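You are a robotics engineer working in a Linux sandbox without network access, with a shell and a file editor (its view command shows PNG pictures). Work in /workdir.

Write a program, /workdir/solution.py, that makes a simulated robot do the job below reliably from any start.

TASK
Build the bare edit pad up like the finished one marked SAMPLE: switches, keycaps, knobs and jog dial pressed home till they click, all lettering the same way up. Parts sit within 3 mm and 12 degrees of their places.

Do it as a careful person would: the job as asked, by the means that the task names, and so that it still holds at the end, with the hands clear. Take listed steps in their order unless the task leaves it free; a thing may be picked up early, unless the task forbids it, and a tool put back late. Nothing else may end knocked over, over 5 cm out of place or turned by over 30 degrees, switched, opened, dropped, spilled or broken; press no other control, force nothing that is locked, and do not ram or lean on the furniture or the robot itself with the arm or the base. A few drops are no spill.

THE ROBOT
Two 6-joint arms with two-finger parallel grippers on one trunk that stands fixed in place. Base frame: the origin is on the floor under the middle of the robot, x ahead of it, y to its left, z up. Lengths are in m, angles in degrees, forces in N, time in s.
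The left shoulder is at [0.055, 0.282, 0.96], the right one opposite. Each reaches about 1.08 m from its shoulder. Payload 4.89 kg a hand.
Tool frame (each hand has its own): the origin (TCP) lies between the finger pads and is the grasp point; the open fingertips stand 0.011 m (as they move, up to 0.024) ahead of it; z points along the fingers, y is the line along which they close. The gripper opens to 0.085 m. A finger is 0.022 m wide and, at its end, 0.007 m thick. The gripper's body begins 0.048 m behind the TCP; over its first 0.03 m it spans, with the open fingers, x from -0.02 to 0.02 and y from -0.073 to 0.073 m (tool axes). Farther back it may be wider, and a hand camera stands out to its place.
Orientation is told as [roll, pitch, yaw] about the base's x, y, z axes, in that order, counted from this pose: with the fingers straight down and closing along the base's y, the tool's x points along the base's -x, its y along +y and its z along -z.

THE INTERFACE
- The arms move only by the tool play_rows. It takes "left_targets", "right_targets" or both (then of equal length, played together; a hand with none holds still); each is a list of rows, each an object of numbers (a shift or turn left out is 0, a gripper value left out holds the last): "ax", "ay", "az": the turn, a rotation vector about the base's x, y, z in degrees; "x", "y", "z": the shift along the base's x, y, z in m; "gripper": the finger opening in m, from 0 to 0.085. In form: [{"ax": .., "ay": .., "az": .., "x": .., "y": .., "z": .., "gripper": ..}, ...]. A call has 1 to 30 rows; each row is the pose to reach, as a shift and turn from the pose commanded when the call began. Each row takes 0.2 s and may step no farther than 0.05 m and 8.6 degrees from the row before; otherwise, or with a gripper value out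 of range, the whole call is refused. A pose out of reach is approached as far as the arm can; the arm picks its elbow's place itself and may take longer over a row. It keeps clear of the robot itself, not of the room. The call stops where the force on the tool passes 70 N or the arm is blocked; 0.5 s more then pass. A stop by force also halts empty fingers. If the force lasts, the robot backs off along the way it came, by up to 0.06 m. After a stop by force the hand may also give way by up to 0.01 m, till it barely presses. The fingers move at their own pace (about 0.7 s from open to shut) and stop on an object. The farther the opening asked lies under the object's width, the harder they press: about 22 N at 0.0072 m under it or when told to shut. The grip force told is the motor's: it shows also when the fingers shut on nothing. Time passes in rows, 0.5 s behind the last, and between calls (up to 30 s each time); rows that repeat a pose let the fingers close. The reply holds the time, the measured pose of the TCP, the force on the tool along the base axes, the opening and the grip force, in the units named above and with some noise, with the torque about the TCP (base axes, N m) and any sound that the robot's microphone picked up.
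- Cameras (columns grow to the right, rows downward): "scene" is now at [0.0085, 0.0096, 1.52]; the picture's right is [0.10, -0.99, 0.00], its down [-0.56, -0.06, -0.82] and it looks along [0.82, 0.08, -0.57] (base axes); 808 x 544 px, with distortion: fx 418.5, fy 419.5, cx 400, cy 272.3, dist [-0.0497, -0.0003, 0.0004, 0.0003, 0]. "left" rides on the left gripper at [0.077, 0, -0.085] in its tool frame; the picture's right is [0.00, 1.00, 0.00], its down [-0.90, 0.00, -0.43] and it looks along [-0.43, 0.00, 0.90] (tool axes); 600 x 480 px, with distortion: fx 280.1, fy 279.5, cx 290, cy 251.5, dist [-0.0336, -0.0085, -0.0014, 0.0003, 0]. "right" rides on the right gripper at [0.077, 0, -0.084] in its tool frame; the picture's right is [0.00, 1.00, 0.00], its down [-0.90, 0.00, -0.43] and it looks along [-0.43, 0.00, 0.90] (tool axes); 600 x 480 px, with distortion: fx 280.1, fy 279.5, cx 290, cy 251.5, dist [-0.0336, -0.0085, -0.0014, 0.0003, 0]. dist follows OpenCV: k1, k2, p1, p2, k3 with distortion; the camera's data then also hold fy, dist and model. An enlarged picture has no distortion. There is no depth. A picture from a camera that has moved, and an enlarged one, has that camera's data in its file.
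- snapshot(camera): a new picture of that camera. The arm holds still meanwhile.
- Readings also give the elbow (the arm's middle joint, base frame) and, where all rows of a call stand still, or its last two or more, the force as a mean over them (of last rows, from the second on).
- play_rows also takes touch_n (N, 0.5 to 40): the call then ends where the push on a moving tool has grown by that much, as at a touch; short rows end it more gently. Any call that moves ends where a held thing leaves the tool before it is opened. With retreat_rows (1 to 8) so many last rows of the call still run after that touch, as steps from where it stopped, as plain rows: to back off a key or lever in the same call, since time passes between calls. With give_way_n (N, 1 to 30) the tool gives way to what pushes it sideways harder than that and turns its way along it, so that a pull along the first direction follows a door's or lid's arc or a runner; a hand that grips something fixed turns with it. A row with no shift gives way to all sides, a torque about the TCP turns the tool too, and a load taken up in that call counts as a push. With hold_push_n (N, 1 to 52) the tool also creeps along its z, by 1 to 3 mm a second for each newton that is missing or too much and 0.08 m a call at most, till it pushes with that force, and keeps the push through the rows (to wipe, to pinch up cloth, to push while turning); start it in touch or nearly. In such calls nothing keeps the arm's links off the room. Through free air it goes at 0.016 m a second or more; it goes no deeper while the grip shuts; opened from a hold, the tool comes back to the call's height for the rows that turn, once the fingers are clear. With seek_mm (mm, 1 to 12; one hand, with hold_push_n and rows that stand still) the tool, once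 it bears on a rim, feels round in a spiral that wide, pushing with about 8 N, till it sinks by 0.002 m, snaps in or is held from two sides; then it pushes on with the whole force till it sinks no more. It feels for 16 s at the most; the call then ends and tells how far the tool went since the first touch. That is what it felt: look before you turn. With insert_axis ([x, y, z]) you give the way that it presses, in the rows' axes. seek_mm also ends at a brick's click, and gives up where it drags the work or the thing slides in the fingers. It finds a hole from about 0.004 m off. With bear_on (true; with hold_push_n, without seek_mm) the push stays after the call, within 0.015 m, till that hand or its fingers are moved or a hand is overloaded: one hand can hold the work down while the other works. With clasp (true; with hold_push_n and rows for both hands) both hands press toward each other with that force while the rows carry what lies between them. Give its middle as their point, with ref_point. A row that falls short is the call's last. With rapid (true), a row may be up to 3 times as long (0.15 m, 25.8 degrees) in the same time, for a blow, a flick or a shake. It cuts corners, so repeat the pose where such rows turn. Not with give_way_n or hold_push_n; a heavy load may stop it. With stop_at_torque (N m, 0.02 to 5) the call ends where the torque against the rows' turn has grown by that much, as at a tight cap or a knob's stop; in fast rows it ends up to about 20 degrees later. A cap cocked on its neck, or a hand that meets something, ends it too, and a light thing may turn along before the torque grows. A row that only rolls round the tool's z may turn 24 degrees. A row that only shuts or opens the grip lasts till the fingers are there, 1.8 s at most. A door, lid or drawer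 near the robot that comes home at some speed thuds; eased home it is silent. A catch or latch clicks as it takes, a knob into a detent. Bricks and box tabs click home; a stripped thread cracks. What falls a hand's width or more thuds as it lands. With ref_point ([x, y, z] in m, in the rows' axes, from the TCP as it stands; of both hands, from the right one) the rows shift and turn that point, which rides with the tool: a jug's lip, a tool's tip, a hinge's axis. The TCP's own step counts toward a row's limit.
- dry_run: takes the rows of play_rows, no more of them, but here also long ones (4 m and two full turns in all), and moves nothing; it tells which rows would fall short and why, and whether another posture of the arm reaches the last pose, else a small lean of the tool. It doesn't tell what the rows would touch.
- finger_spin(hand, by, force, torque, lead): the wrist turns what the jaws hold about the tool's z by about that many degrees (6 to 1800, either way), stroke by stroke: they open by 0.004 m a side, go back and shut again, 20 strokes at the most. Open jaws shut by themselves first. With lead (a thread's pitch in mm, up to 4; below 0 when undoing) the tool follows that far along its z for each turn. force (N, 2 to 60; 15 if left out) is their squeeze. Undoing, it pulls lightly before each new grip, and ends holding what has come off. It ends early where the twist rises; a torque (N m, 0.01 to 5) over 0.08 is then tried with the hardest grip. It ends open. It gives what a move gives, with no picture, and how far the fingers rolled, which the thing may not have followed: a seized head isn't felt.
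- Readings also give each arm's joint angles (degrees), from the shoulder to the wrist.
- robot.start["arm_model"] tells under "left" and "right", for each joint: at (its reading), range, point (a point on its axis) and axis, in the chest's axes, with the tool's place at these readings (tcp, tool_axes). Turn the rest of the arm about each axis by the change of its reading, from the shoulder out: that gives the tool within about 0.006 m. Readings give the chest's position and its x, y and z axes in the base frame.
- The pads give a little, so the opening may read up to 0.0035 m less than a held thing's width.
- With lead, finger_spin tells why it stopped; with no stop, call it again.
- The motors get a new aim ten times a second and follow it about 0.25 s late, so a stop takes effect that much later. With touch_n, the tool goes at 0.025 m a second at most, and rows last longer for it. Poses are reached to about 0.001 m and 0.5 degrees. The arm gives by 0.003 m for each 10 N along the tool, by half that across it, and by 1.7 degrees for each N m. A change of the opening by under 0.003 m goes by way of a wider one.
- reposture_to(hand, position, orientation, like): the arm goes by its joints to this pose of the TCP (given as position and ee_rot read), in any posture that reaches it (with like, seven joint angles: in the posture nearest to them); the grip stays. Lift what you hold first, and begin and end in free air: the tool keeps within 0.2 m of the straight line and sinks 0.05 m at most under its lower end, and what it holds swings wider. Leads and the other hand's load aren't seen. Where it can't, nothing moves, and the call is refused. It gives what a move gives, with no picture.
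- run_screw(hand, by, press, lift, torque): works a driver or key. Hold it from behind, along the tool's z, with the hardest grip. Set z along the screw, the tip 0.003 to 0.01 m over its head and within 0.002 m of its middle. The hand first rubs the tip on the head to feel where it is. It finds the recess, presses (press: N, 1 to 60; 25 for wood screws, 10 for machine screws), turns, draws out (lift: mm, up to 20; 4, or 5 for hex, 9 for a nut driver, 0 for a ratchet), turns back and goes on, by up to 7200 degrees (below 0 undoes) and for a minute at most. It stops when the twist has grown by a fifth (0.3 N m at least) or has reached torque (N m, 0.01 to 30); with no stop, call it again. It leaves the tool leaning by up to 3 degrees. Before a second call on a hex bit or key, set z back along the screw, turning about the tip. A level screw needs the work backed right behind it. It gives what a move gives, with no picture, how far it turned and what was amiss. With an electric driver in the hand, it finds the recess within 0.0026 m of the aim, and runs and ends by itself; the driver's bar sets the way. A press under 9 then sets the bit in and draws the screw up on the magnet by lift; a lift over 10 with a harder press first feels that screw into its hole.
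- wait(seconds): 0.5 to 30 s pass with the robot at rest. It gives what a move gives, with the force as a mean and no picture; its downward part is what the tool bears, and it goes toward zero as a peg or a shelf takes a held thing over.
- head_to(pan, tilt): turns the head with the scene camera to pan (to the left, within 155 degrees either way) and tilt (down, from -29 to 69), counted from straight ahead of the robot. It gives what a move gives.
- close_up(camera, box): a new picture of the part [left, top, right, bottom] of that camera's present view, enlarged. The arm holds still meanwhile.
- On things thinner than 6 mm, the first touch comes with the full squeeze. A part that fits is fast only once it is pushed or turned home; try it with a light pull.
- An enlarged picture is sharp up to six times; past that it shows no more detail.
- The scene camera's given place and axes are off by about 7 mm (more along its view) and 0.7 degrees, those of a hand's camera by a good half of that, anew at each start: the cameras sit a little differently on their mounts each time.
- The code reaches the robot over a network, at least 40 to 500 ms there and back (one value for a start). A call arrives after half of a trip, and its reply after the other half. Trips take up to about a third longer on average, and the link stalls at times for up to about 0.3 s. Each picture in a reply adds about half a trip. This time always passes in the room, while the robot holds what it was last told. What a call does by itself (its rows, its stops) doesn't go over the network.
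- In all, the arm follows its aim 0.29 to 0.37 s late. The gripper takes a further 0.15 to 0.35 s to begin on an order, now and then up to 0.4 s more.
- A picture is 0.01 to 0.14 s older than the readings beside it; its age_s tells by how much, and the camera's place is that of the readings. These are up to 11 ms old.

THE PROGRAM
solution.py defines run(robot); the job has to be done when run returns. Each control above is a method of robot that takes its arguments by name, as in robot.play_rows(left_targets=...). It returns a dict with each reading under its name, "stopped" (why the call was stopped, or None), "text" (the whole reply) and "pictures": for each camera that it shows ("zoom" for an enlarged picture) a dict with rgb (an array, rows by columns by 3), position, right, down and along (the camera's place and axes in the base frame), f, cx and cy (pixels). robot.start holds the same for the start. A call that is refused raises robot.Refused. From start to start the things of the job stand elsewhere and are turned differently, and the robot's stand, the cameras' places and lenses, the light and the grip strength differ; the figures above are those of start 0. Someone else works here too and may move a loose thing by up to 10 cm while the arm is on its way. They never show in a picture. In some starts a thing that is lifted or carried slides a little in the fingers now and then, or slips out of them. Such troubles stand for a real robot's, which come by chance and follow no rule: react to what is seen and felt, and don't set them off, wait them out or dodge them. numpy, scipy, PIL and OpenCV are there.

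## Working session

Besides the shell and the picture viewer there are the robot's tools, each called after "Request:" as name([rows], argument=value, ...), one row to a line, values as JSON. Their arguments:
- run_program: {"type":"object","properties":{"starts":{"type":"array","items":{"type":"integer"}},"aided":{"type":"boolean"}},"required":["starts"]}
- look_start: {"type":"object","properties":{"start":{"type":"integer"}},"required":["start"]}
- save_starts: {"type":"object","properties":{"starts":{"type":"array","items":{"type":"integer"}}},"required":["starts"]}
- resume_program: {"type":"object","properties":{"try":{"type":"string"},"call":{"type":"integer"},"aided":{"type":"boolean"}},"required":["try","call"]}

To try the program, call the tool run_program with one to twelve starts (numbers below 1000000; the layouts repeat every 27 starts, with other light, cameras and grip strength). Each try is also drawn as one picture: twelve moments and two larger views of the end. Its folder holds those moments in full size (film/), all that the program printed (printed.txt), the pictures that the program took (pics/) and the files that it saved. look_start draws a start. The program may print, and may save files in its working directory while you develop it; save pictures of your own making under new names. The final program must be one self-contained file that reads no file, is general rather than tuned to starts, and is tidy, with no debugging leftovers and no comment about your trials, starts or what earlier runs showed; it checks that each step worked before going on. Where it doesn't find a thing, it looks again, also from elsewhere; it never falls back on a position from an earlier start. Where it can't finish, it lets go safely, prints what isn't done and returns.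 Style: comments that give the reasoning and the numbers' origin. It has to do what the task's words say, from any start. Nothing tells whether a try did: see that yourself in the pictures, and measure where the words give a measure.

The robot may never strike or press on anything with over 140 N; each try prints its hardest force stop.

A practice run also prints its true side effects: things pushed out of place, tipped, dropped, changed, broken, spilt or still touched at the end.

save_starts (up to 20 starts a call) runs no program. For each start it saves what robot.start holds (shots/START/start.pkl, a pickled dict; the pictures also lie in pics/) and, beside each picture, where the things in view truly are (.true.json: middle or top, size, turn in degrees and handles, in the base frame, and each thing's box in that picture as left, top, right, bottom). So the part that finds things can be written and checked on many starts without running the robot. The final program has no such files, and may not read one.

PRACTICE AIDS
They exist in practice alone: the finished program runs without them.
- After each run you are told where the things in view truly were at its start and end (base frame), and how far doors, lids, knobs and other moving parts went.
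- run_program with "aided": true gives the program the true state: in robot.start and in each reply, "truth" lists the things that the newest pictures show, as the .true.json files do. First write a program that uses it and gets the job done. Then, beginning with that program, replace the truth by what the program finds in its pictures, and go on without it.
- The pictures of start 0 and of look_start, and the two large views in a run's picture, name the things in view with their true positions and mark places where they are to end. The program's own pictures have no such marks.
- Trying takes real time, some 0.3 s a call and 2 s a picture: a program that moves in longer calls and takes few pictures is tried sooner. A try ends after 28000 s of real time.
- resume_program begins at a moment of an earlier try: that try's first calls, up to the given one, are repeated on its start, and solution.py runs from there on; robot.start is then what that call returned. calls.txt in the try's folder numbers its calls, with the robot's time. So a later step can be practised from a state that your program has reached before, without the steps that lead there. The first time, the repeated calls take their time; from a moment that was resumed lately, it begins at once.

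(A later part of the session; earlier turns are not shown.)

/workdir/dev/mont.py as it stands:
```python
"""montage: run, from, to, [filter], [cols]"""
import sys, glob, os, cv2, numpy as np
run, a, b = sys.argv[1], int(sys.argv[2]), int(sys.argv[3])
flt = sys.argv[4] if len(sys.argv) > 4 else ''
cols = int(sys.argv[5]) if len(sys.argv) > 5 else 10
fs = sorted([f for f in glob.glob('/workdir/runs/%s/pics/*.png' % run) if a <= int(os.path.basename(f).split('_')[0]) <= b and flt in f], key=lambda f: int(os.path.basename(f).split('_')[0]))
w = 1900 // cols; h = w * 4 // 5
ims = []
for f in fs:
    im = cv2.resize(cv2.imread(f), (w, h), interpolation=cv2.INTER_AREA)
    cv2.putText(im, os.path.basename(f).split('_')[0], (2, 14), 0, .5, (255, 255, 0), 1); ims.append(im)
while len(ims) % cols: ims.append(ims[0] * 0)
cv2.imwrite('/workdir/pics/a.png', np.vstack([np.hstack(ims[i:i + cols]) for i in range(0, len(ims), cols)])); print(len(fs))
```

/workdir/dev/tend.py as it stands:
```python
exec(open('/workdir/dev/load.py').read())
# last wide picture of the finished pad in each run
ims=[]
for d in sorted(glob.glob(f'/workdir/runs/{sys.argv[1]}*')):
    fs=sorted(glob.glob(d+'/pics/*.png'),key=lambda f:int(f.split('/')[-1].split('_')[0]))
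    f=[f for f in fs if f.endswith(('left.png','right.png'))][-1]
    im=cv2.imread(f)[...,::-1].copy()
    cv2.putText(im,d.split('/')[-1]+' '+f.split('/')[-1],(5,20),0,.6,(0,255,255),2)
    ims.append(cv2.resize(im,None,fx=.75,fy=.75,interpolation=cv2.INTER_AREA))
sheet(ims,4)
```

View /workdir/pics/a.png

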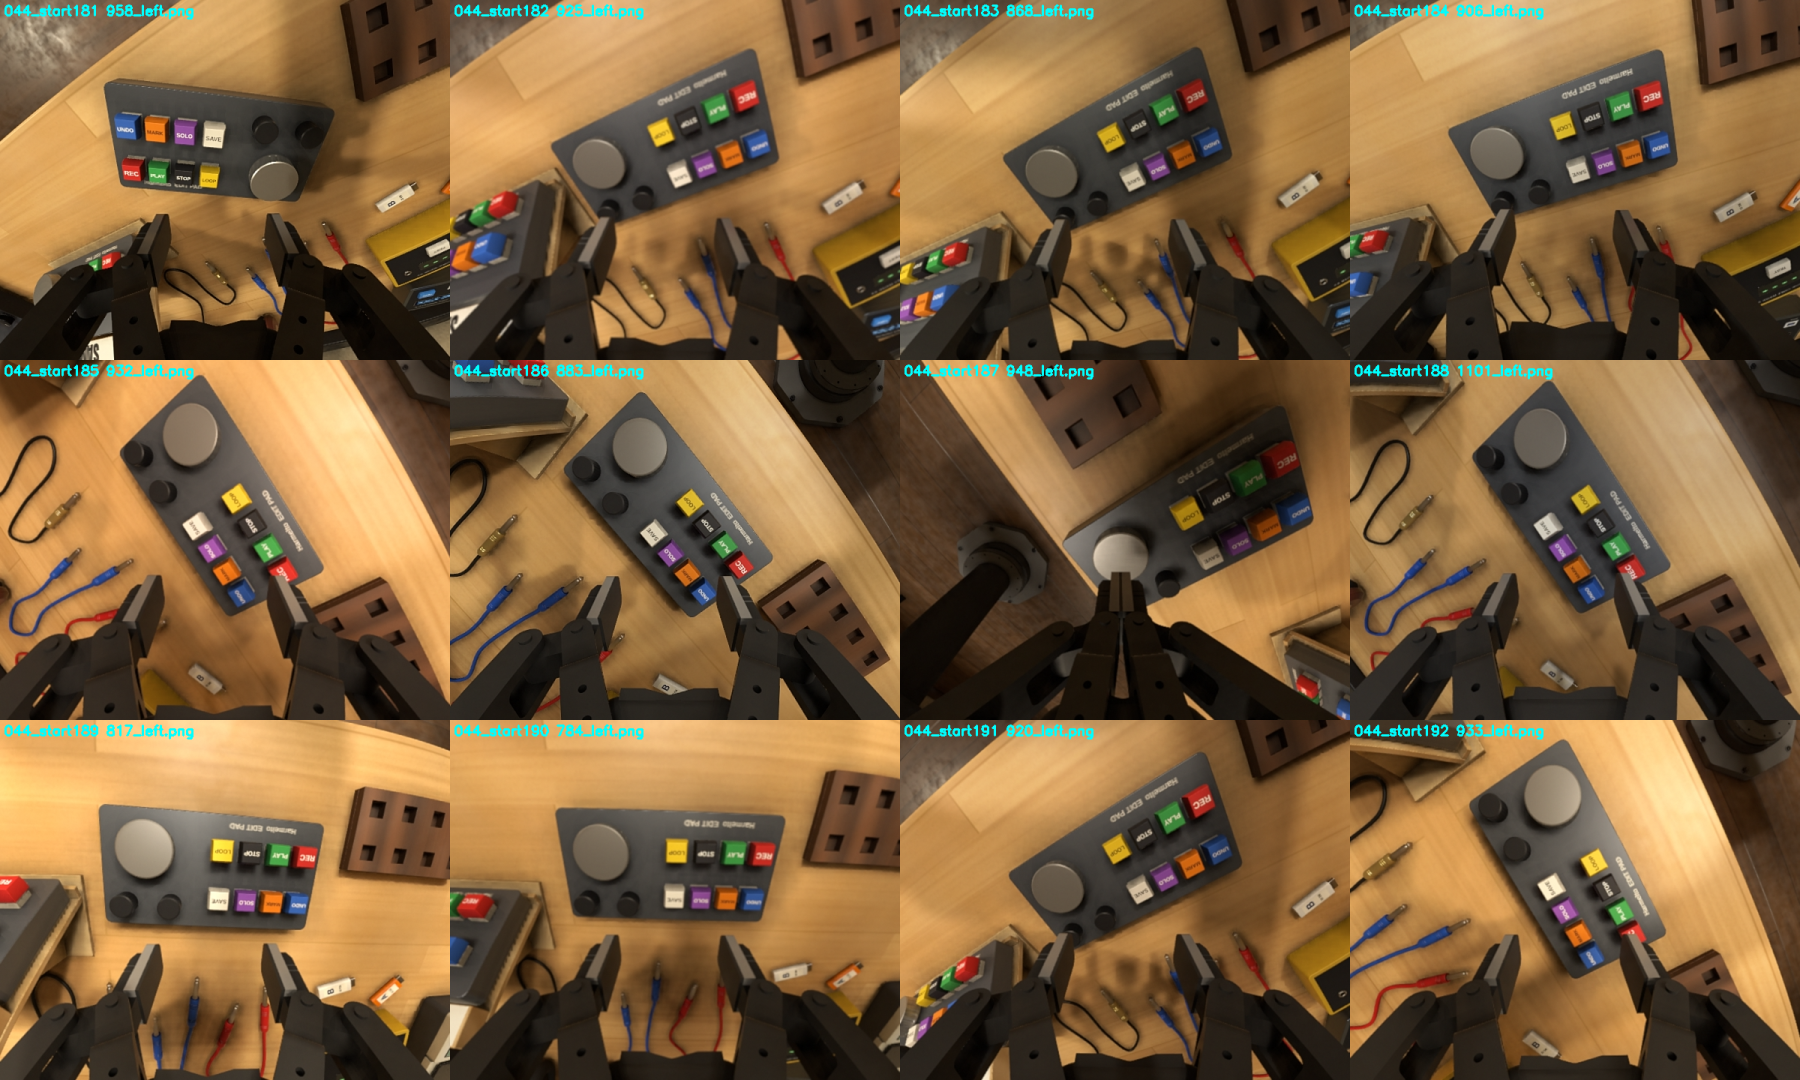

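```bash
cd /workdir && tail -4 runs/044_start187/calls.txt | cut -c1-250; for d in runs/044_start1*; do echo $d $(grep -c seek_mm $d/calls.txt) $(grep -c snap $d/calls.txt); done; python dev/mont.py 044_start187 915 960 "" 6
```

```text
893 1226.7 s play_rows
894 1227.7 s play_rows
895 1228.6 s play_rows
896 1232.6 s play_rows
runs/044_start181 0 97
runs/044_start182 0 81
runs/044_start183 0 75
runs/044_start184 0 83
runs/044_start185 0 83
runs/044_start186 0 85
runs/044_start187 0 82
runs/044_start188 0 109
runs/044_start189 0 78
runs/044_start190 0 82
runs/044_start191 0 89
runs/044_start192 0 93
9
```

View /workdir/pics/a.png

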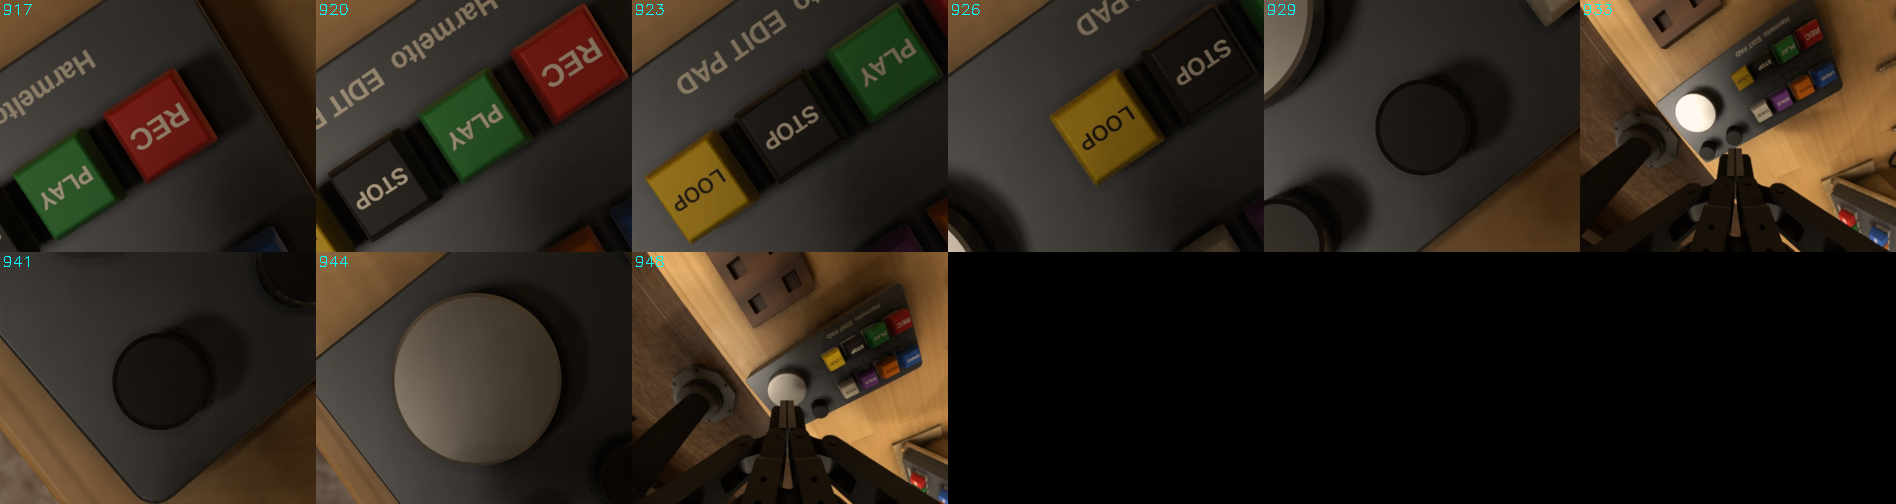

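Request:
run_program(starts=[193,194,195,196,197,198,199,200,201,202,203,204])

```text
start 193: the program ran to its end; ended at 1211 s after 905 calls; force stops 0; side effects: none; picture: runs/045_start193/film.png
truly, at the start (base frame, m): bare edit pad middle [0.845, 0.05, 0.798], turned -90.0 degrees; key switch middle [0.763, 0.01, 0.787], turned 78.0 degrees; rec keycap middle [0.935, 0.018, 0.786], turned 0.0 degrees; key switch middle [0.928, 0.127, 0.787], turned 33.0 degrees; play keycap middle [0.925, -0.027, 0.786], turned -137.0 degrees; key switch middle [0.718, 0.065, 0.787], turned 32.0 degrees; stop keycap middle [0.796, -0.27, 0.786], turned 174.0 degrees; key switch middle [0.937, 0.418, 0.787], turned -150.0 degrees; loop keycap middle [0.924, 0.181, 0.786], turned 33.0 degrees; key switch middle [0.769, 0.147, 0.787], turned 138.0 degrees; undo keycap middle [0.936, -0.371, 0.786], turned -16.0 degrees; key switch middle [0.828, 0.398, 0.787], turned 88.0 degrees; mark keycap middle [0.766, 0.068, 0.786], turned 133.0 degrees; key switch middle [0.892, 0.247, 0.787], turned -105.0 degrees; solo keycap middle [0.738, 0.119, 0.786], turned 75.0 degrees; key switch middle [0.769, -0.065, 0.787], turned 168.0 degrees
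truly, at the end (base frame, m): bare edit pad middle [0.844, 0.05, 0.798], turned -90.0 degrees; rec keycap middle [0.824, 0.124, 0.817], turned -90.0 degrees; play keycap middle [0.824, 0.101, 0.817], turned -89.0 degrees; key switch middle [0.824, 0.055, 0.807], turned 0.0 degrees; stop keycap middle [0.824, 0.078, 0.817], turned -90.0 degrees; key switch middle [0.824, 0.124, 0.807], turned -179.0 degrees; loop keycap middle [0.824, 0.055, 0.817], turned -89.0 degrees; key switch middle [0.864, 0.101, 0.807], turned 180.0 degrees; undo keycap middle [0.864, 0.124, 0.817], turned -90.0 degrees; key switch middle [0.824, 0.078, 0.807], turned 0.0 degrees; mark keycap middle [0.864, 0.101, 0.817], turned -90.0 degrees; key switch middle [0.864, 0.078, 0.807], turned -180.0 degrees; solo keycap middle [0.864, 0.078, 0.817], turned -90.0 degrees; key switch middle [0.864, 0.055, 0.807], turned 90.0 degrees; save keycap middle [0.864, 0.055, 0.817], turned -89.0 degrees; small pad knob middle [0.874, -0.024, 0.814], turned 128.0 degrees
yellow keycap: it has slid in the fingers; trying again
jog dial: the arm didn't arrive: stopped in row 18 (left hand): the held thing left the tool; the commanded pose is now the measured one; trying again
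The pad is built up.

start 194: the program ran to its end; ended at 1156 s after 876 calls; force stops 0; side effects: none; picture: runs/045_start194/film.png
truly, at the start (base frame, m): bare edit pad middle [0.845, 0.1, 0.798], turned -90.0 degrees; key switch middle [0.76, 0.196, 0.787], turned -84.0 degrees; rec keycap middle [0.807, -0.075, 0.786], turned -166.0 degrees; key switch middle [0.756, 0.062, 0.787], turned -38.0 degrees; play keycap middle [0.79, -0.21, 0.786], turned 146.0 degrees; key switch middle [0.917, 0.297, 0.787], turned 14.0 degrees; stop keycap middle [0.75, 0.019, 0.786], turned -132.0 degrees; key switch middle [0.947, -0.008, 0.787], turned 142.0 degrees; loop keycap middle [0.767, -0.033, 0.786], turned -138.0 degrees; key switch middle [0.842, 0.404, 0.787], turned 63.0 degrees; undo keycap middle [0.743, -0.215, 0.786], turned -173.0 degrees; key switch middle [0.885, 0.294, 0.787], turned 176.0 degrees; mark keycap middle [0.957, 0.118, 0.786], turned 162.0 degrees; key switch middle [0.735, 0.416, 0.787], turned 173.0 degrees; solo keycap middle [0.716, -0.024, 0.786], turned 30.0 degrees; key switch middle [0.905, 0.238, 0.787], turned -19.0 degrees
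truly, at the end (base frame, m): bare edit pad middle [0.845, 0.1, 0.798], turned -90.0 degrees; rec keycap middle [0.825, 0.174, 0.817], turned -91.0 degrees; key switch middle [0.865, 0.174, 0.807], turned 0.0 degrees; play keycap middle [0.825, 0.151, 0.817], turned -90.0 degrees; key switch middle [0.865, 0.105, 0.807], turned 90.0 degrees; stop keycap middle [0.825, 0.128, 0.817], turned -90.0 degrees; loop keycap middle [0.825, 0.105, 0.817], turned -90.0 degrees; key switch middle [0.825, 0.174, 0.807], turned 90.0 degrees; undo keycap middle [0.865, 0.174, 0.817], turned -90.0 degrees; key switch middle [0.865, 0.128, 0.807], turned 90.0 degrees; mark keycap middle [0.865, 0.151, 0.817], turned -90.0 degrees; solo keycap middle [0.865, 0.128, 0.817], turned -90.0 degrees; key switch middle [0.865, 0.151, 0.807], turned -91.0 degrees; save keycap middle [0.865, 0.105, 0.817], turned -90.0 degrees; small pad knob middle [0.874, 0.064, 0.814], turned -119.0 degrees; small pad knob middle [0.874, 0.026, 0.814], turned 11.0 degrees
switch: it is no longer where it was; trying again
The pad is built up.

start 195: the program ran to its end; ended at 1196 s after 959 calls; force stops 0; side effects: none; picture: runs/045_start195/film.png
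truly, at the start (base frame, m): bare edit pad middle [0.795, 0.1, 0.798], turned -90.0 degrees; key switch middle [0.891, 0.414, 0.787], turned -104.0 degrees; rec keycap middle [0.711, -0.073, 0.786], turned 83.0 degrees; key switch middle [0.695, 0.261, 0.787], turned -16.0 degrees; play keycap middle [0.871, -0.01, 0.786], turned -85.0 degrees; key switch middle [0.888, 0.131, 0.787], turned 6.0 degrees; stop keycap middle [0.667, -0.042, 0.786], turned 32.0 degrees; key switch middle [0.676, 0.211, 0.787], turned 179.0 degrees; loop keycap middle [0.694, 0.008, 0.786], turned -7.0 degrees; key switch middle [0.857, 0.23, 0.787], turned -53.0 degrees; undo keycap middle [0.817, 0.235, 0.786], turned -39.0 degrees; key switch middle [0.697, 0.418, 0.787], turned -10.0 degrees; mark keycap middle [0.732, -0.155, 0.786], turned -36.0 degrees; key switch middle [0.755, -0.049, 0.787], turned 76.0 degrees; solo keycap middle [0.669, -0.082, 0.786], turned 87.0 degrees; key switch middle [0.716, 0.195, 0.787], turned 61.0 degrees
truly, at the end (base frame, m): bare edit pad middle [0.794, 0.1, 0.798], turned -90.0 degrees; key switch middle [0.774, 0.105, 0.807], turned 0.0 degrees; rec keycap middle [0.774, 0.174, 0.817], turned -90.0 degrees; play keycap middle [0.774, 0.151, 0.817], turned -89.0 degrees; stop keycap middle [0.774, 0.128, 0.817], turned -89.0 degrees; key switch middle [0.774, 0.174, 0.807], turned -180.0 degrees; loop keycap middle [0.774, 0.105, 0.817], turned -90.0 degrees; undo keycap middle [0.814, 0.174, 0.817], turned -90.0 degrees; mark keycap middle [0.814, 0.151, 0.817], turned -90.0 degrees; key switch middle [0.814, 0.151, 0.807], turned 180.0 degrees; solo keycap middle [0.814, 0.128, 0.817], turned -90.0 degrees; key switch middle [0.814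, 0.174, 0.807], turned 90.0 degrees; save keycap middle [0.814, 0.105, 0.817], turned -89.0 degrees; small pad knob middle [0.824, 0.026, 0.814], turned 178.0 degrees; small pad knob middle [0.823, 0.064, 0.814], turned -167.0 degrees; jog dial middle [0.778, 0.045, 0.814], turned -7.0 degrees
switch: it is no longer where it was; trying again
switch: the arm didn't arrive: stopped in row 15 (left hand): the held thing left the tool; the commanded pose is now the measured one; trying again
The pad is built up.

start 196: the program ran to its end; ended at 1090 s after 794 calls; force stops 0; side effects: none; picture: runs/045_start196/film.png
truly, at the start (base frame, m): bare edit pad middle [0.845, 0.1, 0.798], turned -90.0 degrees; key switch middle [0.941, 0.058, 0.787], turned -122.0 degrees; rec keycap middle [0.943, 0.012, 0.786], turned -134.0 degrees; key switch middle [0.87, 0.331, 0.787], turned 31.0 degrees; play keycap middle [0.729, -0.152, 0.786], turned -70.0 degrees; key switch middle [0.929, 0.12, 0.787], turned -176.0 degrees; stop keycap middle [0.801, -0.16, 0.786], turned 63.0 degrees; key switch middle [0.73, 0.285, 0.787], turned -13.0 degrees; loop keycap middle [0.748, 0.028, 0.786], turned -117.0 degrees; key switch middle [0.929, 0.166, 0.787], turned 97.0 degrees; undo keycap middle [0.732, 0.099, 0.786], turned -17.0 degrees; key switch middle [0.829, 0.444, 0.787], turned 142.0 degrees; mark keycap middle [0.751, -0.013, 0.786], turned -63.0 degrees; key switch middle [0.761, 0.408, 0.787], turned -140.0 degrees; solo keycap middle [0.791, -0.055, 0.786], turned 9.0 degrees; key switch middle [0.764, 0.183, 0.787], turned 27.0 degrees
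truly, at the end (base frame, m): bare edit pad middle [0.845, 0.1, 0.798], turned -90.0 degrees; key switch middle [0.864, 0.151, 0.807], turned -180.0 degrees; rec keycap middle [0.824, 0.174, 0.817], turned -90.0 degrees; key switch middle [0.864, 0.128, 0.807], turned 90.0 degrees; play keycap middle [0.824, 0.151, 0.817], turned -90.0 degrees; key switch middle [0.865, 0.105, 0.807], turned -90.0 degrees; stop keycap middle [0.824, 0.128, 0.817], turned -90.0 degrees; key switch middle [0.825, 0.105, 0.807], turned -90.0 degrees; loop keycap middle [0.825, 0.105, 0.817], turned -90.0 degrees; undo keycap middle [0.864, 0.174, 0.817], turned -90.0 degrees; mark keycap middle [0.864, 0.151, 0.817], turned -89.0 degrees; solo keycap middle [0.864, 0.128, 0.817], turned -89.0 degrees; key switch middle [0.864, 0.174, 0.807], turned 0.0 degrees; save keycap middle [0.865, 0.105, 0.817], turned -90.0 degrees; small pad knob middle [0.874, 0.064, 0.814], turned 86.0 degrees; small pad knob middle [0.874, 0.026, 0.814], turned -96.0 degrees
The pad is built up.

start 197: the program ran to its end; ended at 1045 s after 751 calls; force stops 0; side effects: none; picture: runs/045_start197/film.png
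truly, at the start (base frame, m): bare edit pad middle [0.845, 0.15, 0.798], turned -90.0 degrees; key switch middle [0.905, 0.469, 0.787], turned 12.0 degrees; rec keycap middle [0.743, 0.136, 0.786], turned -165.0 degrees; key switch middle [0.801, -0.002, 0.787], turned 177.0 degrees; play keycap middle [0.78, -0.078, 0.786], turned -161.0 degrees; key switch middle [0.937, 0.084, 0.787], turned 42.0 degrees; stop keycap middle [0.769, -0.208, 0.786], turned -74.0 degrees; key switch middle [0.893, 0.363, 0.787], turned 119.0 degrees; loop keycap middle [0.764, -0.002, 0.786], turned 159.0 degrees; key switch middle [0.935, 0.264, 0.787], turned -117.0 degrees; undo keycap middle [0.737, -0.052, 0.786], turned 7.0 degrees; key switch middle [0.835, 0.486, 0.787], turned -110.0 degrees; mark keycap middle [0.767, 0.212, 0.786], turned 11.0 degrees; key switch middle [0.923, 0.409, 0.787], turned -50.0 degrees; solo keycap middle [0.759, 0.082, 0.786], turned 11.0 degrees; key switch middle [0.751, 0.452, 0.787], turned 131.0 degrees
truly, at the end (base frame, m): bare edit pad middle [0.845, 0.15, 0.798], turned -90.0 degrees; key switch middle [0.825, 0.224, 0.807], turned 0.0 degrees; rec keycap middle [0.825, 0.224, 0.817], turned -90.0 degrees; play keycap middle [0.825, 0.201, 0.817], turned -90.0 degrees; key switch middle [0.865, 0.201, 0.807], turned 0.0 degrees; stop keycap middle [0.825, 0.178, 0.817], turned -90.0 degrees; key switch middle [0.865, 0.224, 0.807], turned 90.0 degrees; loop keycap middle [0.825, 0.155, 0.817], turned -90.0 degrees; key switch middle [0.865, 0.178, 0.807], turned 180.0 degrees; undo keycap middle [0.865, 0.224, 0.817], turned -90.0 degrees; mark keycap middle [0.865, 0.201, 0.817], turned -90.0 degrees; key switch middle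 [0.865, 0.155, 0.807], turned 0.0 degrees; solo keycap middle [0.865, 0.178, 0.817], turned -91.0 degrees; save keycap middle [0.865, 0.155, 0.817], turned -90.0 degrees; small pad knob middle [0.874, 0.114, 0.814], turned 111.0 degrees; small pad knob middle [0.874, 0.076, 0.814], turned 106.0 degrees
truly, parts that move: a two piano key turns from 0 (shut) to 3 (open) degrees: -0 at the start, -0 to -0 on the way, -0 at the end
The pad is built up.

start 198: the program ran to its end; ended at 1117 s after 847 calls; force stops 0; side effects: none; picture: runs/045_start198/film.png
truly, at the start (base frame, m): bare edit pad middle [0.795, 0.05, 0.798], turned -90.0 degrees; key switch middle [0.694, 0.048, 0.787], turned 133.0 degrees; rec keycap middle [0.889, -0.015, 0.786], turned -40.0 degrees; key switch middle [0.888, 0.283, 0.787], turned -90.0 degrees; play keycap middle [0.704, -0.203, 0.786], turned 37.0 degrees; key switch middle [0.852, 0.346, 0.787], turned -137.0 degrees; stop keycap middle [0.773, -0.231, 0.786], turned -74.0 degrees; key switch middle [0.688, -0.039, 0.787], turned -66.0 degrees; loop keycap middle [0.688, 0.105, 0.786], turned 101.0 degrees; key switch middle [0.698, 0.148, 0.787], turned 174.0 degrees; undo keycap middle [0.755, -0.306, 0.786], turned 15.0 degrees; key switch middle [0.709, 0.398, 0.787], turned -124.0 degrees; mark keycap middle [0.76, -0.188, 0.786], turned 6.0 degrees; key switch middle [0.85, 0.278, 0.787], turned -13.0 degrees; solo keycap middle [0.693, -0.11, 0.786], turned -124.0 degrees; key switch middle [0.757, -0.084, 0.787], turned 41.0 degrees
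truly, at the end (base frame, m): bare edit pad middle [0.794, 0.05, 0.798], turned -90.0 degrees; key switch middle [0.814, 0.124, 0.807], turned -180.0 degrees; rec keycap middle [0.774, 0.124, 0.817], turned -90.0 degrees; play keycap middle [0.774, 0.101, 0.817], turned -90.0 degrees; key switch middle [0.774, 0.124, 0.807], turned -179.0 degrees; stop keycap middle [0.774, 0.078, 0.817], turned -89.0 degrees; key switch middle [0.814, 0.078, 0.807], turned -89.0 degrees; loop keycap middle [0.774, 0.055, 0.817], turned -89.0 degrees; key switch middle [0.814, 0.101, 0.807], turned -180.0 degrees; undo keycap middle [0.814, 0.124, 0.817], turned -90.0 degrees; key switch middle [0.774, 0.055, 0.807], turned -180.0 degrees; mark keycap middle [0.814, 0.101, 0.817], turned -90.0 degrees; solo keycap middle [0.814, 0.078, 0.817], turned -90.0 degrees; key switch middle [0.814, 0.055, 0.807], turned 1.0 degrees; save keycap middle [0.814, 0.055, 0.817], turned -89.0 degrees; small pad knob middle [0.824, -0.024, 0.814], turned -94.0 degrees
orange keycap: it is no longer where it was; trying again
The pad is built up.

start 199: the program ran to its end; ended at 1483 s after 911 calls; force stops 0; side effects: none; picture: runs/045_start199/film.png
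truly, at the start (base frame, m): bare edit pad middle [0.895, 0.15, 0.798], turned -90.0 degrees; key switch middle [0.947, 0.379, 0.787], turned -162.0 degrees; rec keycap middle [0.796, 0.168, 0.786], turned -174.0 degrees; key switch middle [0.824, 0.265, 0.787], turned -41.0 degrees; play keycap middle [0.831, 0.007, 0.786], turned 130.0 degrees; key switch middle [0.892, 0.555, 0.787], turned -7.0 degrees; stop keycap middle [0.875, -0.13, 0.786], turned -87.0 degrees; key switch middle [0.779, 0.049, 0.787], turned 12.0 degrees; loop keycap middle [0.997, 0.254, 0.786], turned -118.0 degrees; key switch middle [0.804, 0.49, 0.787], turned 141.0 degrees; undo keycap middle [0.984, -0.246, 0.786], turned 163.0 degrees; key switch middle [0.78, 0.223, 0.787], turned 83.0 degrees; mark keycap middle [0.926, -0.272, 0.786], turned 5.0 degrees; key switch middle [0.99, 0.167, 0.787], turned 120.0 degrees; solo keycap middle [0.817, -0.037, 0.786], turned -31.0 degrees; key switch middle [0.811, 0.129, 0.787], turned -106.0 degrees
truly, at the end (base frame, m): bare edit pad middle [0.894, 0.15, 0.798], turned -90.0 degrees; key switch middle [0.914, 0.155, 0.807], turned -90.0 degrees; rec keycap middle [0.873, 0.224, 0.817], turned -90.0 degrees; key switch middle [0.874, 0.155, 0.807], turned 0.0 degrees; play keycap middle [0.874, 0.201, 0.817], turned -90.0 degrees; key switch middle [0.873, 0.224, 0.807], turned 1.0 degrees; stop keycap middle [0.874, 0.178, 0.817], turned -89.0 degrees; key switch middle [0.874, 0.201, 0.807], turned 91.0 degrees; loop keycap middle [0.874, 0.155, 0.817], turned -90.0 degrees; key switch middle [0.874, 0.178, 0.807], turned -180.0 degrees; undo keycap middle [0.913, 0.224, 0.817], turned -90.0 degrees; key switch middle [0.914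, 0.178, 0.807], turned 0.0 degrees; mark keycap middle [0.914, 0.201, 0.817], turned -89.0 degrees; key switch middle [0.914, 0.201, 0.807], turned -180.0 degrees; solo keycap middle [0.914, 0.178, 0.817], turned -89.0 degrees; key switch middle [0.913, 0.224, 0.807], turned -89.0 degrees
The pad is built up.

start 200: the program ran to its end; ended at 1097 s after 796 calls; force stops 0; side effects: none; picture: runs/045_start200/film.png
truly, at the start (base frame, m): bare edit pad middle [0.895, 0.1, 0.798], turned -90.0 degrees; key switch middle [0.941, 0.432, 0.787], turned -179.0 degrees; rec keycap middle [0.824, -0.044, 0.786], turned -161.0 degrees; key switch middle [0.907, 0.295, 0.787], turned 108.0 degrees; play keycap middle [0.781, 0.125, 0.786], turned -83.0 degrees; key switch middle [0.899, 0.467, 0.787], turned 121.0 degrees; stop keycap middle [0.808, 0.009, 0.786], turned 30.0 degrees; key switch middle [0.992, 0.151, 0.787], turned -71.0 degrees; loop keycap middle [0.777, -0.052, 0.786], turned 142.0 degrees; key switch middle [0.98, 0.329, 0.787], turned 119.0 degrees; undo keycap middle [0.822, -0.108, 0.786], turned -58.0 degrees; key switch middle [0.857, 0.412, 0.787], turned 59.0 degrees; mark keycap middle [0.804, -0.207, 0.786], turned 59.0 degrees; key switch middle [0.905, 0.402, 0.787], turned 173.0 degrees; solo keycap middle [0.796, 0.164, 0.786], turned 63.0 degrees; key switch middle [0.989, 0.058, 0.787], turned -144.0 degrees
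truly, at the end (base frame, m): bare edit pad middle [0.894, 0.1, 0.798], turned -90.0 degrees; rec keycap middle [0.874, 0.174, 0.817], turned -90.0 degrees; key switch middle [0.874, 0.105, 0.807], turned 180.0 degrees; play keycap middle [0.874, 0.151, 0.817], turned -90.0 degrees; key switch middle [0.914, 0.105, 0.807], turned -180.0 degrees; stop keycap middle [0.874, 0.128, 0.817], turned -90.0 degrees; key switch middle [0.914, 0.128, 0.807], turned 180.0 degrees; loop keycap middle [0.874, 0.105, 0.817], turned -91.0 degrees; key switch middle [0.914, 0.174, 0.807], turned 90.0 degrees; undo keycap middle [0.914, 0.174, 0.817], turned -90.0 degrees; mark keycap middle [0.914, 0.151, 0.817], turned -90.0 degrees; key switch middle [0.874, 0.174, 0.807], turned -180.0 degrees; solo keycap middle [0.914, 0.128, 0.817], turned -90.0 degrees; key switch middle [0.914, 0.151, 0.807], turned 180.0 degrees; save keycap middle [0.914, 0.105, 0.817], turned -90.0 degrees; small pad knob middle [0.924, 0.064, 0.814], turned 149.0 degrees
The pad is built up.

start 201: the program ran to its end; ended at 1312 s after 786 calls; force stops 0; side effects: none; picture: runs/045_start201/film.png
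truly, at the start (base frame, m): bare edit pad middle [0.795, 0.1, 0.798], turned -90.0 degrees; key switch middle [0.704, 0.201, 0.787], turned 170.0 degrees; rec keycap middle [0.71, 0.13, 0.786], turned -60.0 degrees; key switch middle [0.692, 0.262, 0.787], turned -173.0 degrees; play keycap middle [0.773, -0.308, 0.786], turned -174.0 degrees; key switch middle [0.725, 0.425, 0.787], turned -143.0 degrees; stop keycap middle [0.83, -0.295, 0.786], turned 93.0 degrees; key switch middle [0.881, 0.14, 0.787], turned 145.0 degrees; loop keycap middle [0.894, 0.206, 0.786], turned -21.0 degrees; key switch middle [0.671, 0.335, 0.787], turned -22.0 degrees; undo keycap middle [0.701, -0.011, 0.786], turned -22.0 degrees; key switch middle [0.874, 0.408, 0.787], turned 50.0 degrees; mark keycap middle [0.709, 0.078, 0.786], turned -171.0 degrees; key switch middle [0.704, 0.035, 0.787], turned 58.0 degrees; solo keycap middle [0.72, -0.05, 0.786], turned 102.0 degrees; key switch middle [0.892, 0.051, 0.787], turned -90.0 degrees
truly, at the end (base frame, m): bare edit pad middle [0.794, 0.1, 0.798], turned -90.0 degrees; rec keycap middle [0.774, 0.174, 0.817], turned -89.0 degrees; key switch middle [0.774, 0.105, 0.807], turned 90.0 degrees; play keycap middle [0.774, 0.151, 0.817], turned -89.0 degrees; stop keycap middle [0.774, 0.128, 0.817], turned -90.0 degrees; loop keycap middle [0.774, 0.105, 0.817], turned -90.0 degrees; key switch middle [0.814, 0.128, 0.807], turned -90.0 degrees; undo keycap middle [0.814, 0.174, 0.817], turned -89.0 degrees; key switch middle [0.774, 0.174, 0.807], turned 0.0 degrees; mark keycap middle [0.814, 0.151, 0.817], turned -90.0 degrees; key switch middle [0.814, 0.174, 0.807], turned 90.0 degrees; solo keycap middle [0.814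, 0.128, 0.817], turned -90.0 degrees; key switch middle [0.814, 0.151, 0.807], turned -90.0 degrees; save keycap middle [0.814, 0.105, 0.817], turned -90.0 degrees; small pad knob middle [0.824, 0.064, 0.814], turned 154.0 degrees; small pad knob middle [0.824, 0.026, 0.814], turned 176.0 degrees
The pad is built up.

start 202: the program ran to its end; ended at 1177 s after 843 calls; force stops 0; side effects: none; picture: runs/045_start202/film.png
truly, at the start (base frame, m): bare edit pad middle [0.845, 0.05, 0.798], turned -90.0 degrees; key switch middle [0.886, 0.204, 0.787], turned 38.0 degrees; rec keycap middle [0.757, 0.156, 0.786], turned -59.0 degrees; key switch middle [0.939, 0.096, 0.787], turned -121.0 degrees; play keycap middle [0.773, -0.217, 0.786], turned -47.0 degrees; key switch middle [0.929, 0.298, 0.787], turned 32.0 degrees; stop keycap middle [0.732, -0.206, 0.786], turned -51.0 degrees; key switch middle [0.761, 0.093, 0.787], turned 121.0 degrees; loop keycap middle [0.943, -0.073, 0.786], turned -50.0 degrees; key switch middle [0.737, 0.23, 0.787], turned -128.0 degrees; undo keycap middle [0.744, 0.014, 0.786], turned -101.0 degrees; key switch middle [0.857, 0.355, 0.787], turned -176.0 degrees; mark keycap middle [0.749, -0.255, 0.786], turned 180.0 degrees; key switch middle [0.733, 0.288, 0.787], turned 77.0 degrees; solo keycap middle [0.735, -0.03, 0.786], turned 113.0 degrees; key switch middle [0.872, 0.27, 0.787], turned 44.0 degrees
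truly, at the end (base frame, m): bare edit pad middle [0.845, 0.05, 0.798], turned -90.0 degrees; rec keycap middle [0.825, 0.124, 0.817], turned -90.0 degrees; key switch middle [0.865, 0.078, 0.807], turned 180.0 degrees; play keycap middle [0.825, 0.101, 0.817], turned -89.0 degrees; key switch middle [0.825, 0.124, 0.807], turned 0.0 degrees; stop keycap middle [0.825, 0.078, 0.817], turned -90.0 degrees; key switch middle [0.865, 0.124, 0.807], turned 90.0 degrees; loop keycap middle [0.825, 0.055, 0.817], turned -90.0 degrees; key switch middle [0.825, 0.078, 0.807], turned -180.0 degrees; undo keycap middle [0.865, 0.124, 0.817], turned -90.0 degrees; mark keycap middle [0.865, 0.101, 0.817], turned -90.0 degrees; key switch middle [0.825, 0.055, 0.807], turned 0.0 degrees; solo keycap middle [0.865, 0.078, 0.817], turned -90.0 degrees; key switch middle [0.865, 0.055, 0.807], turned 0.0 degrees; save keycap middle [0.865, 0.055, 0.817], turned -90.0 degrees; small pad knob middle [0.874, -0.024, 0.814], turned -77.0 degrees
The pad is built up.

start 203: the program ran to its end; ended at 1386 s after 1059 calls; force stops 0; side effects: none; picture: runs/045_start203/film.png
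truly, at the start (base frame, m): bare edit pad middle [0.895, 0.1, 0.798], turned -90.0 degrees; key switch middle [0.907, 0.266, 0.787], turned -107.0 degrees; rec keycap middle [0.831, -0.055, 0.786], turned -97.0 degrees; key switch middle [0.787, 0.297, 0.787], turned -65.0 degrees; play keycap middle [0.786, -0.223, 0.786], turned 95.0 degrees; key switch middle [0.774, 0.387, 0.787], turned 32.0 degrees; stop keycap middle [0.833, -0.185, 0.786], turned 114.0 degrees; key switch middle [0.943, 0.226, 0.787], turned 28.0 degrees; loop keycap middle [0.806, 0.078, 0.786], turned 142.0 degrees; key switch middle [0.807, 0.183, 0.787], turned -145.0 degrees; undo keycap middle [0.773, -0.007, 0.786], turned -173.0 degrees; key switch middle [0.875, 0.431, 0.787], turned -101.0 degrees; mark keycap middle [0.991, -0.01, 0.786], turned -133.0 degrees; key switch middle [0.767, 0.189, 0.787], turned 106.0 degrees; solo keycap middle [0.786, -0.103, 0.786], turned -63.0 degrees; key switch middle [0.981, 0.37, 0.787], turned -49.0 degrees
truly, at the end (base frame, m): bare edit pad middle [0.895, 0.1, 0.798], turned -90.0 degrees; key switch middle [0.875, 0.174, 0.807], turned -90.0 degrees; rec keycap middle [0.875, 0.174, 0.817], turned -90.0 degrees; play keycap middle [0.875, 0.151, 0.817], turned -90.0 degrees; stop keycap middle [0.875, 0.128, 0.817], turned -90.0 degrees; loop keycap middle [0.875, 0.105, 0.817], turned -90.0 degrees; key switch middle [0.915, 0.174, 0.807], turned -180.0 degrees; undo keycap middle [0.915, 0.174, 0.817], turned -90.0 degrees; key switch middle [0.915, 0.105, 0.807], turned -1.0 degrees; mark keycap middle [0.915, 0.151, 0.817], turned -90.0 degrees; key switch middle [0.875, 0.105, 0.807], turned 180.0 degrees; solo keycap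 middle [0.915, 0.128, 0.817], turned -90.0 degrees; save keycap middle [0.915, 0.105, 0.817], turned -90.0 degrees; small pad knob middle [0.924, 0.064, 0.814], turned 147.0 degrees; small pad knob middle [0.924, 0.026, 0.814], turned -106.0 degrees; jog dial middle [0.878, 0.045, 0.814], turned -42.0 degrees
switch: the arm didn't arrive: stopped in row 1 (left hand): the held thing left the tool; the commanded pose is now the measured one; trying again
switch: it is no longer where it was; trying again
orange keycap: it has slid in the fingers; trying again
black keycap: it has slid in the fingers; trying again
The pad is built up.

start 204: the program ran to its end; ended at 1216 s after 884 calls; force stops 0; side effects: none; picture: runs/045_start204/film.png
truly, at the start (base frame, m): bare edit pad middle [0.895, 0.1, 0.798], turned -90.0 degrees; key switch middle [0.867, 0.455, 0.787], turned -5.0 degrees; rec keycap middle [0.996, 0.189, 0.786], turned -121.0 degrees; key switch middle [0.978, 0.084, 0.787], turned 134.0 degrees; play keycap middle [0.844, -0.127, 0.786], turned 177.0 degrees; key switch middle [0.836, -0.041, 0.787], turned 27.0 degrees; stop keycap middle [0.822, -0.252, 0.786], turned -48.0 degrees; key switch middle [0.916, 0.23, 0.787], turned 117.0 degrees; loop keycap middle [0.997, 0.14, 0.786], turned -35.0 degrees; key switch middle [0.878, 0.39, 0.787], turned 6.0 degrees; undo keycap middle [0.946, -0.308, 0.786], turned -127.0 degrees; key switch middle [0.974, 0.42, 0.787], turned -119.0 degrees; mark keycap middle [0.981, 0.008, 0.786], turned 63.0 degrees; key switch middle [0.81, 0.126, 0.787], turned 134.0 degrees; solo keycap middle [0.808, 0.044, 0.786], turned 117.0 degrees; key switch middle [0.965, 0.231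, 0.787], turned 115.0 degrees
truly, at the end (base frame, m): bare edit pad middle [0.894, 0.1, 0.798], turned -90.0 degrees; rec keycap middle [0.874, 0.174, 0.817], turned -89.0 degrees; play keycap middle [0.874, 0.151, 0.817], turned -90.0 degrees; key switch middle [0.914, 0.105, 0.807], turned 0.0 degrees; stop keycap middle [0.874, 0.128, 0.817], turned -90.0 degrees; loop keycap middle [0.874, 0.105, 0.817], turned -89.0 degrees; key switch middle [0.874, 0.105, 0.807], turned 0.0 degrees; undo keycap middle [0.914, 0.174, 0.817], turned -90.0 degrees; mark keycap middle [0.914, 0.151, 0.817], turned -90.0 degrees; key switch middle [0.914, 0.174, 0.807], turned 180.0 degrees; solo keycap middle [0.914, 0.128, 0.817], turned -90.0 degrees; save keycap middle [0.914, 0.105, 0.817], turned -90.0 degrees; small pad knob middle [0.923, 0.064, 0.814], turned 67.0 degrees; small pad knob middle [0.923, 0.026, 0.814], turned 79.0 degrees; jog dial middle [0.877, 0.045, 0.814], turned 2.0 degrees; f two piano key middle [0.637, -0.567, 0.67], turned to -0.0 degrees (shut 0.0, open 3.0)
truly, parts that move: f two piano key turns from 0 (shut) to 3 (open) degrees: -0 at the start, -0 to -0 on the way, -0 at the end
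The pad is built up.
```

```bash
cd /workdir && python dev/tend.py 045; cmp solution.py dev/final_044.py && cmp solution.py runs/045_start204/solution.py && echo same; for k in "left the tool" "slid in" "stopped on its way\|finger rests" "no longer where"; do echo "$k: $(cat runs/04[45]_start*/printed.txt | grep -c "$k") in $(grep -l "$k" runs/04[45]_start*/printed.txt | sed 's/.*start\([0-9]*\).*/\1/' | tr '\n' ' ')"; done
```

```text
same
left the tool: 5 in 188 192 193 195 203 
slid in: 6 in 184 188 193 203 
stopped on its way\|finger rests: 2 in 182 187 
no longer where: 5 in 189 194 195 198 203 
```

View /workdir/pics/a.png

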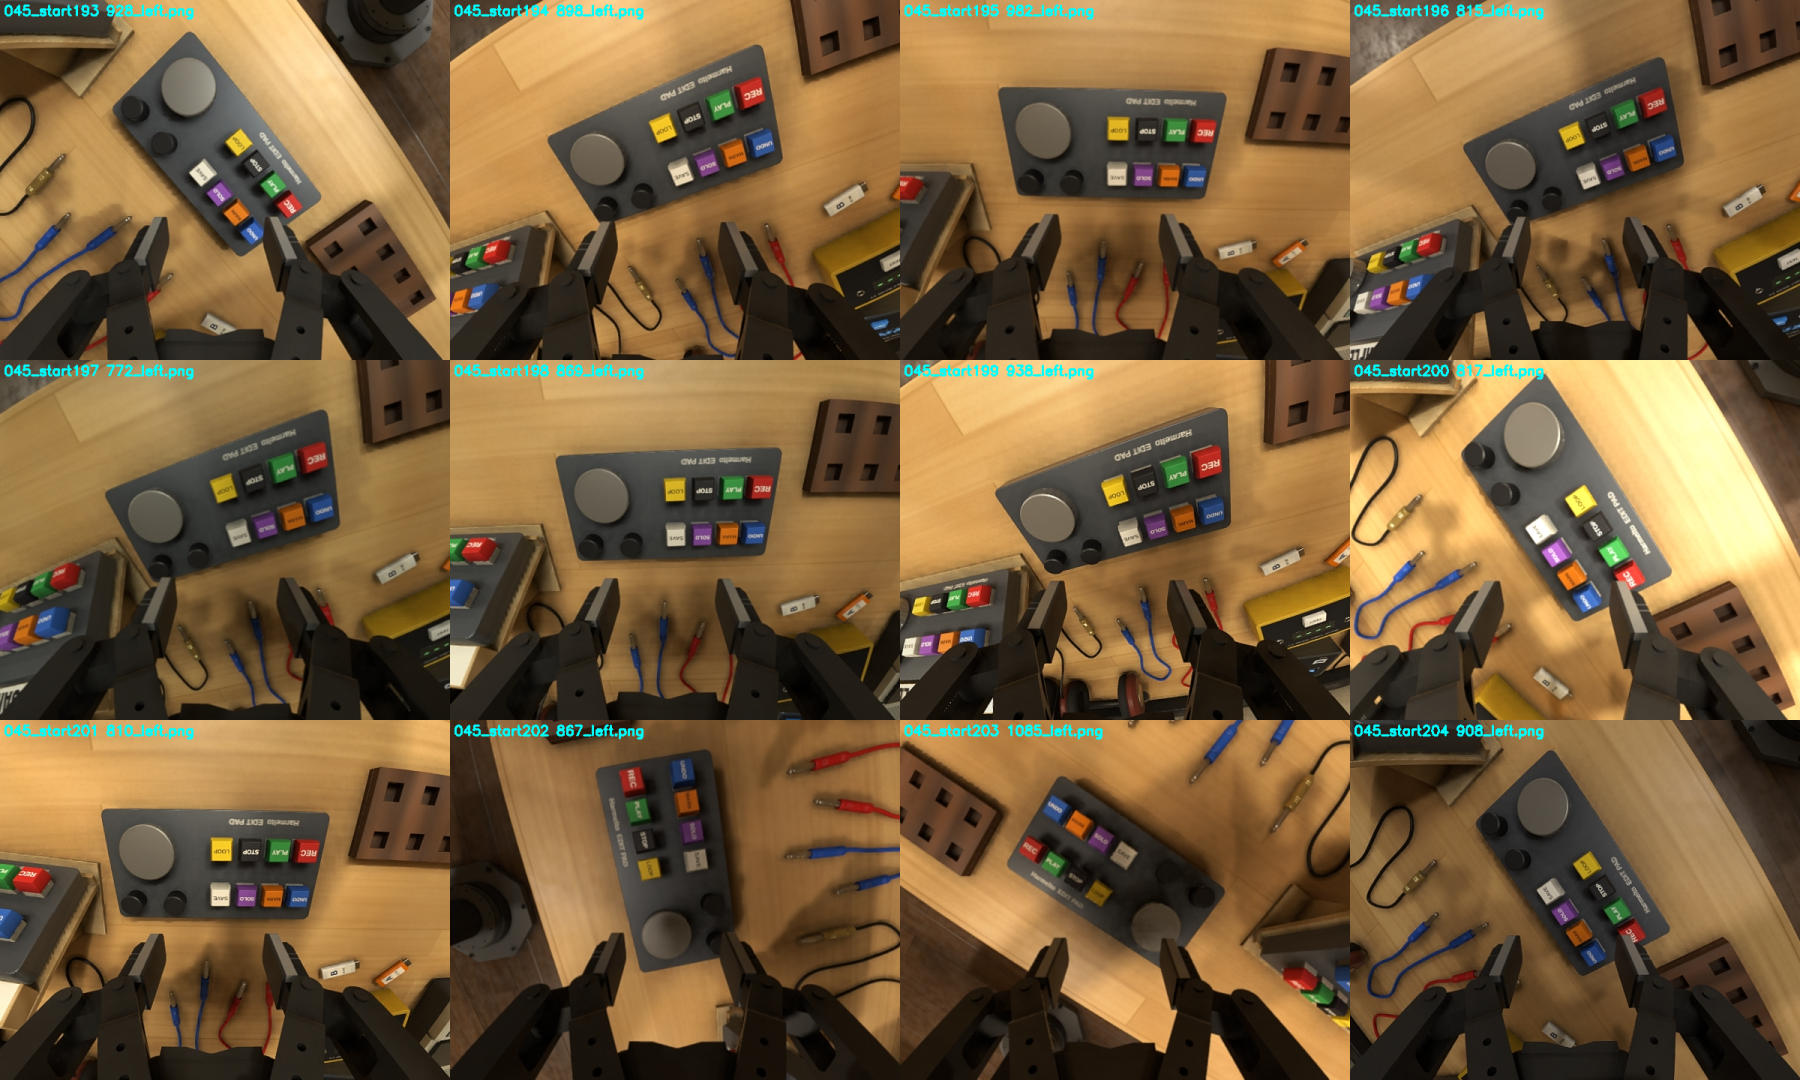

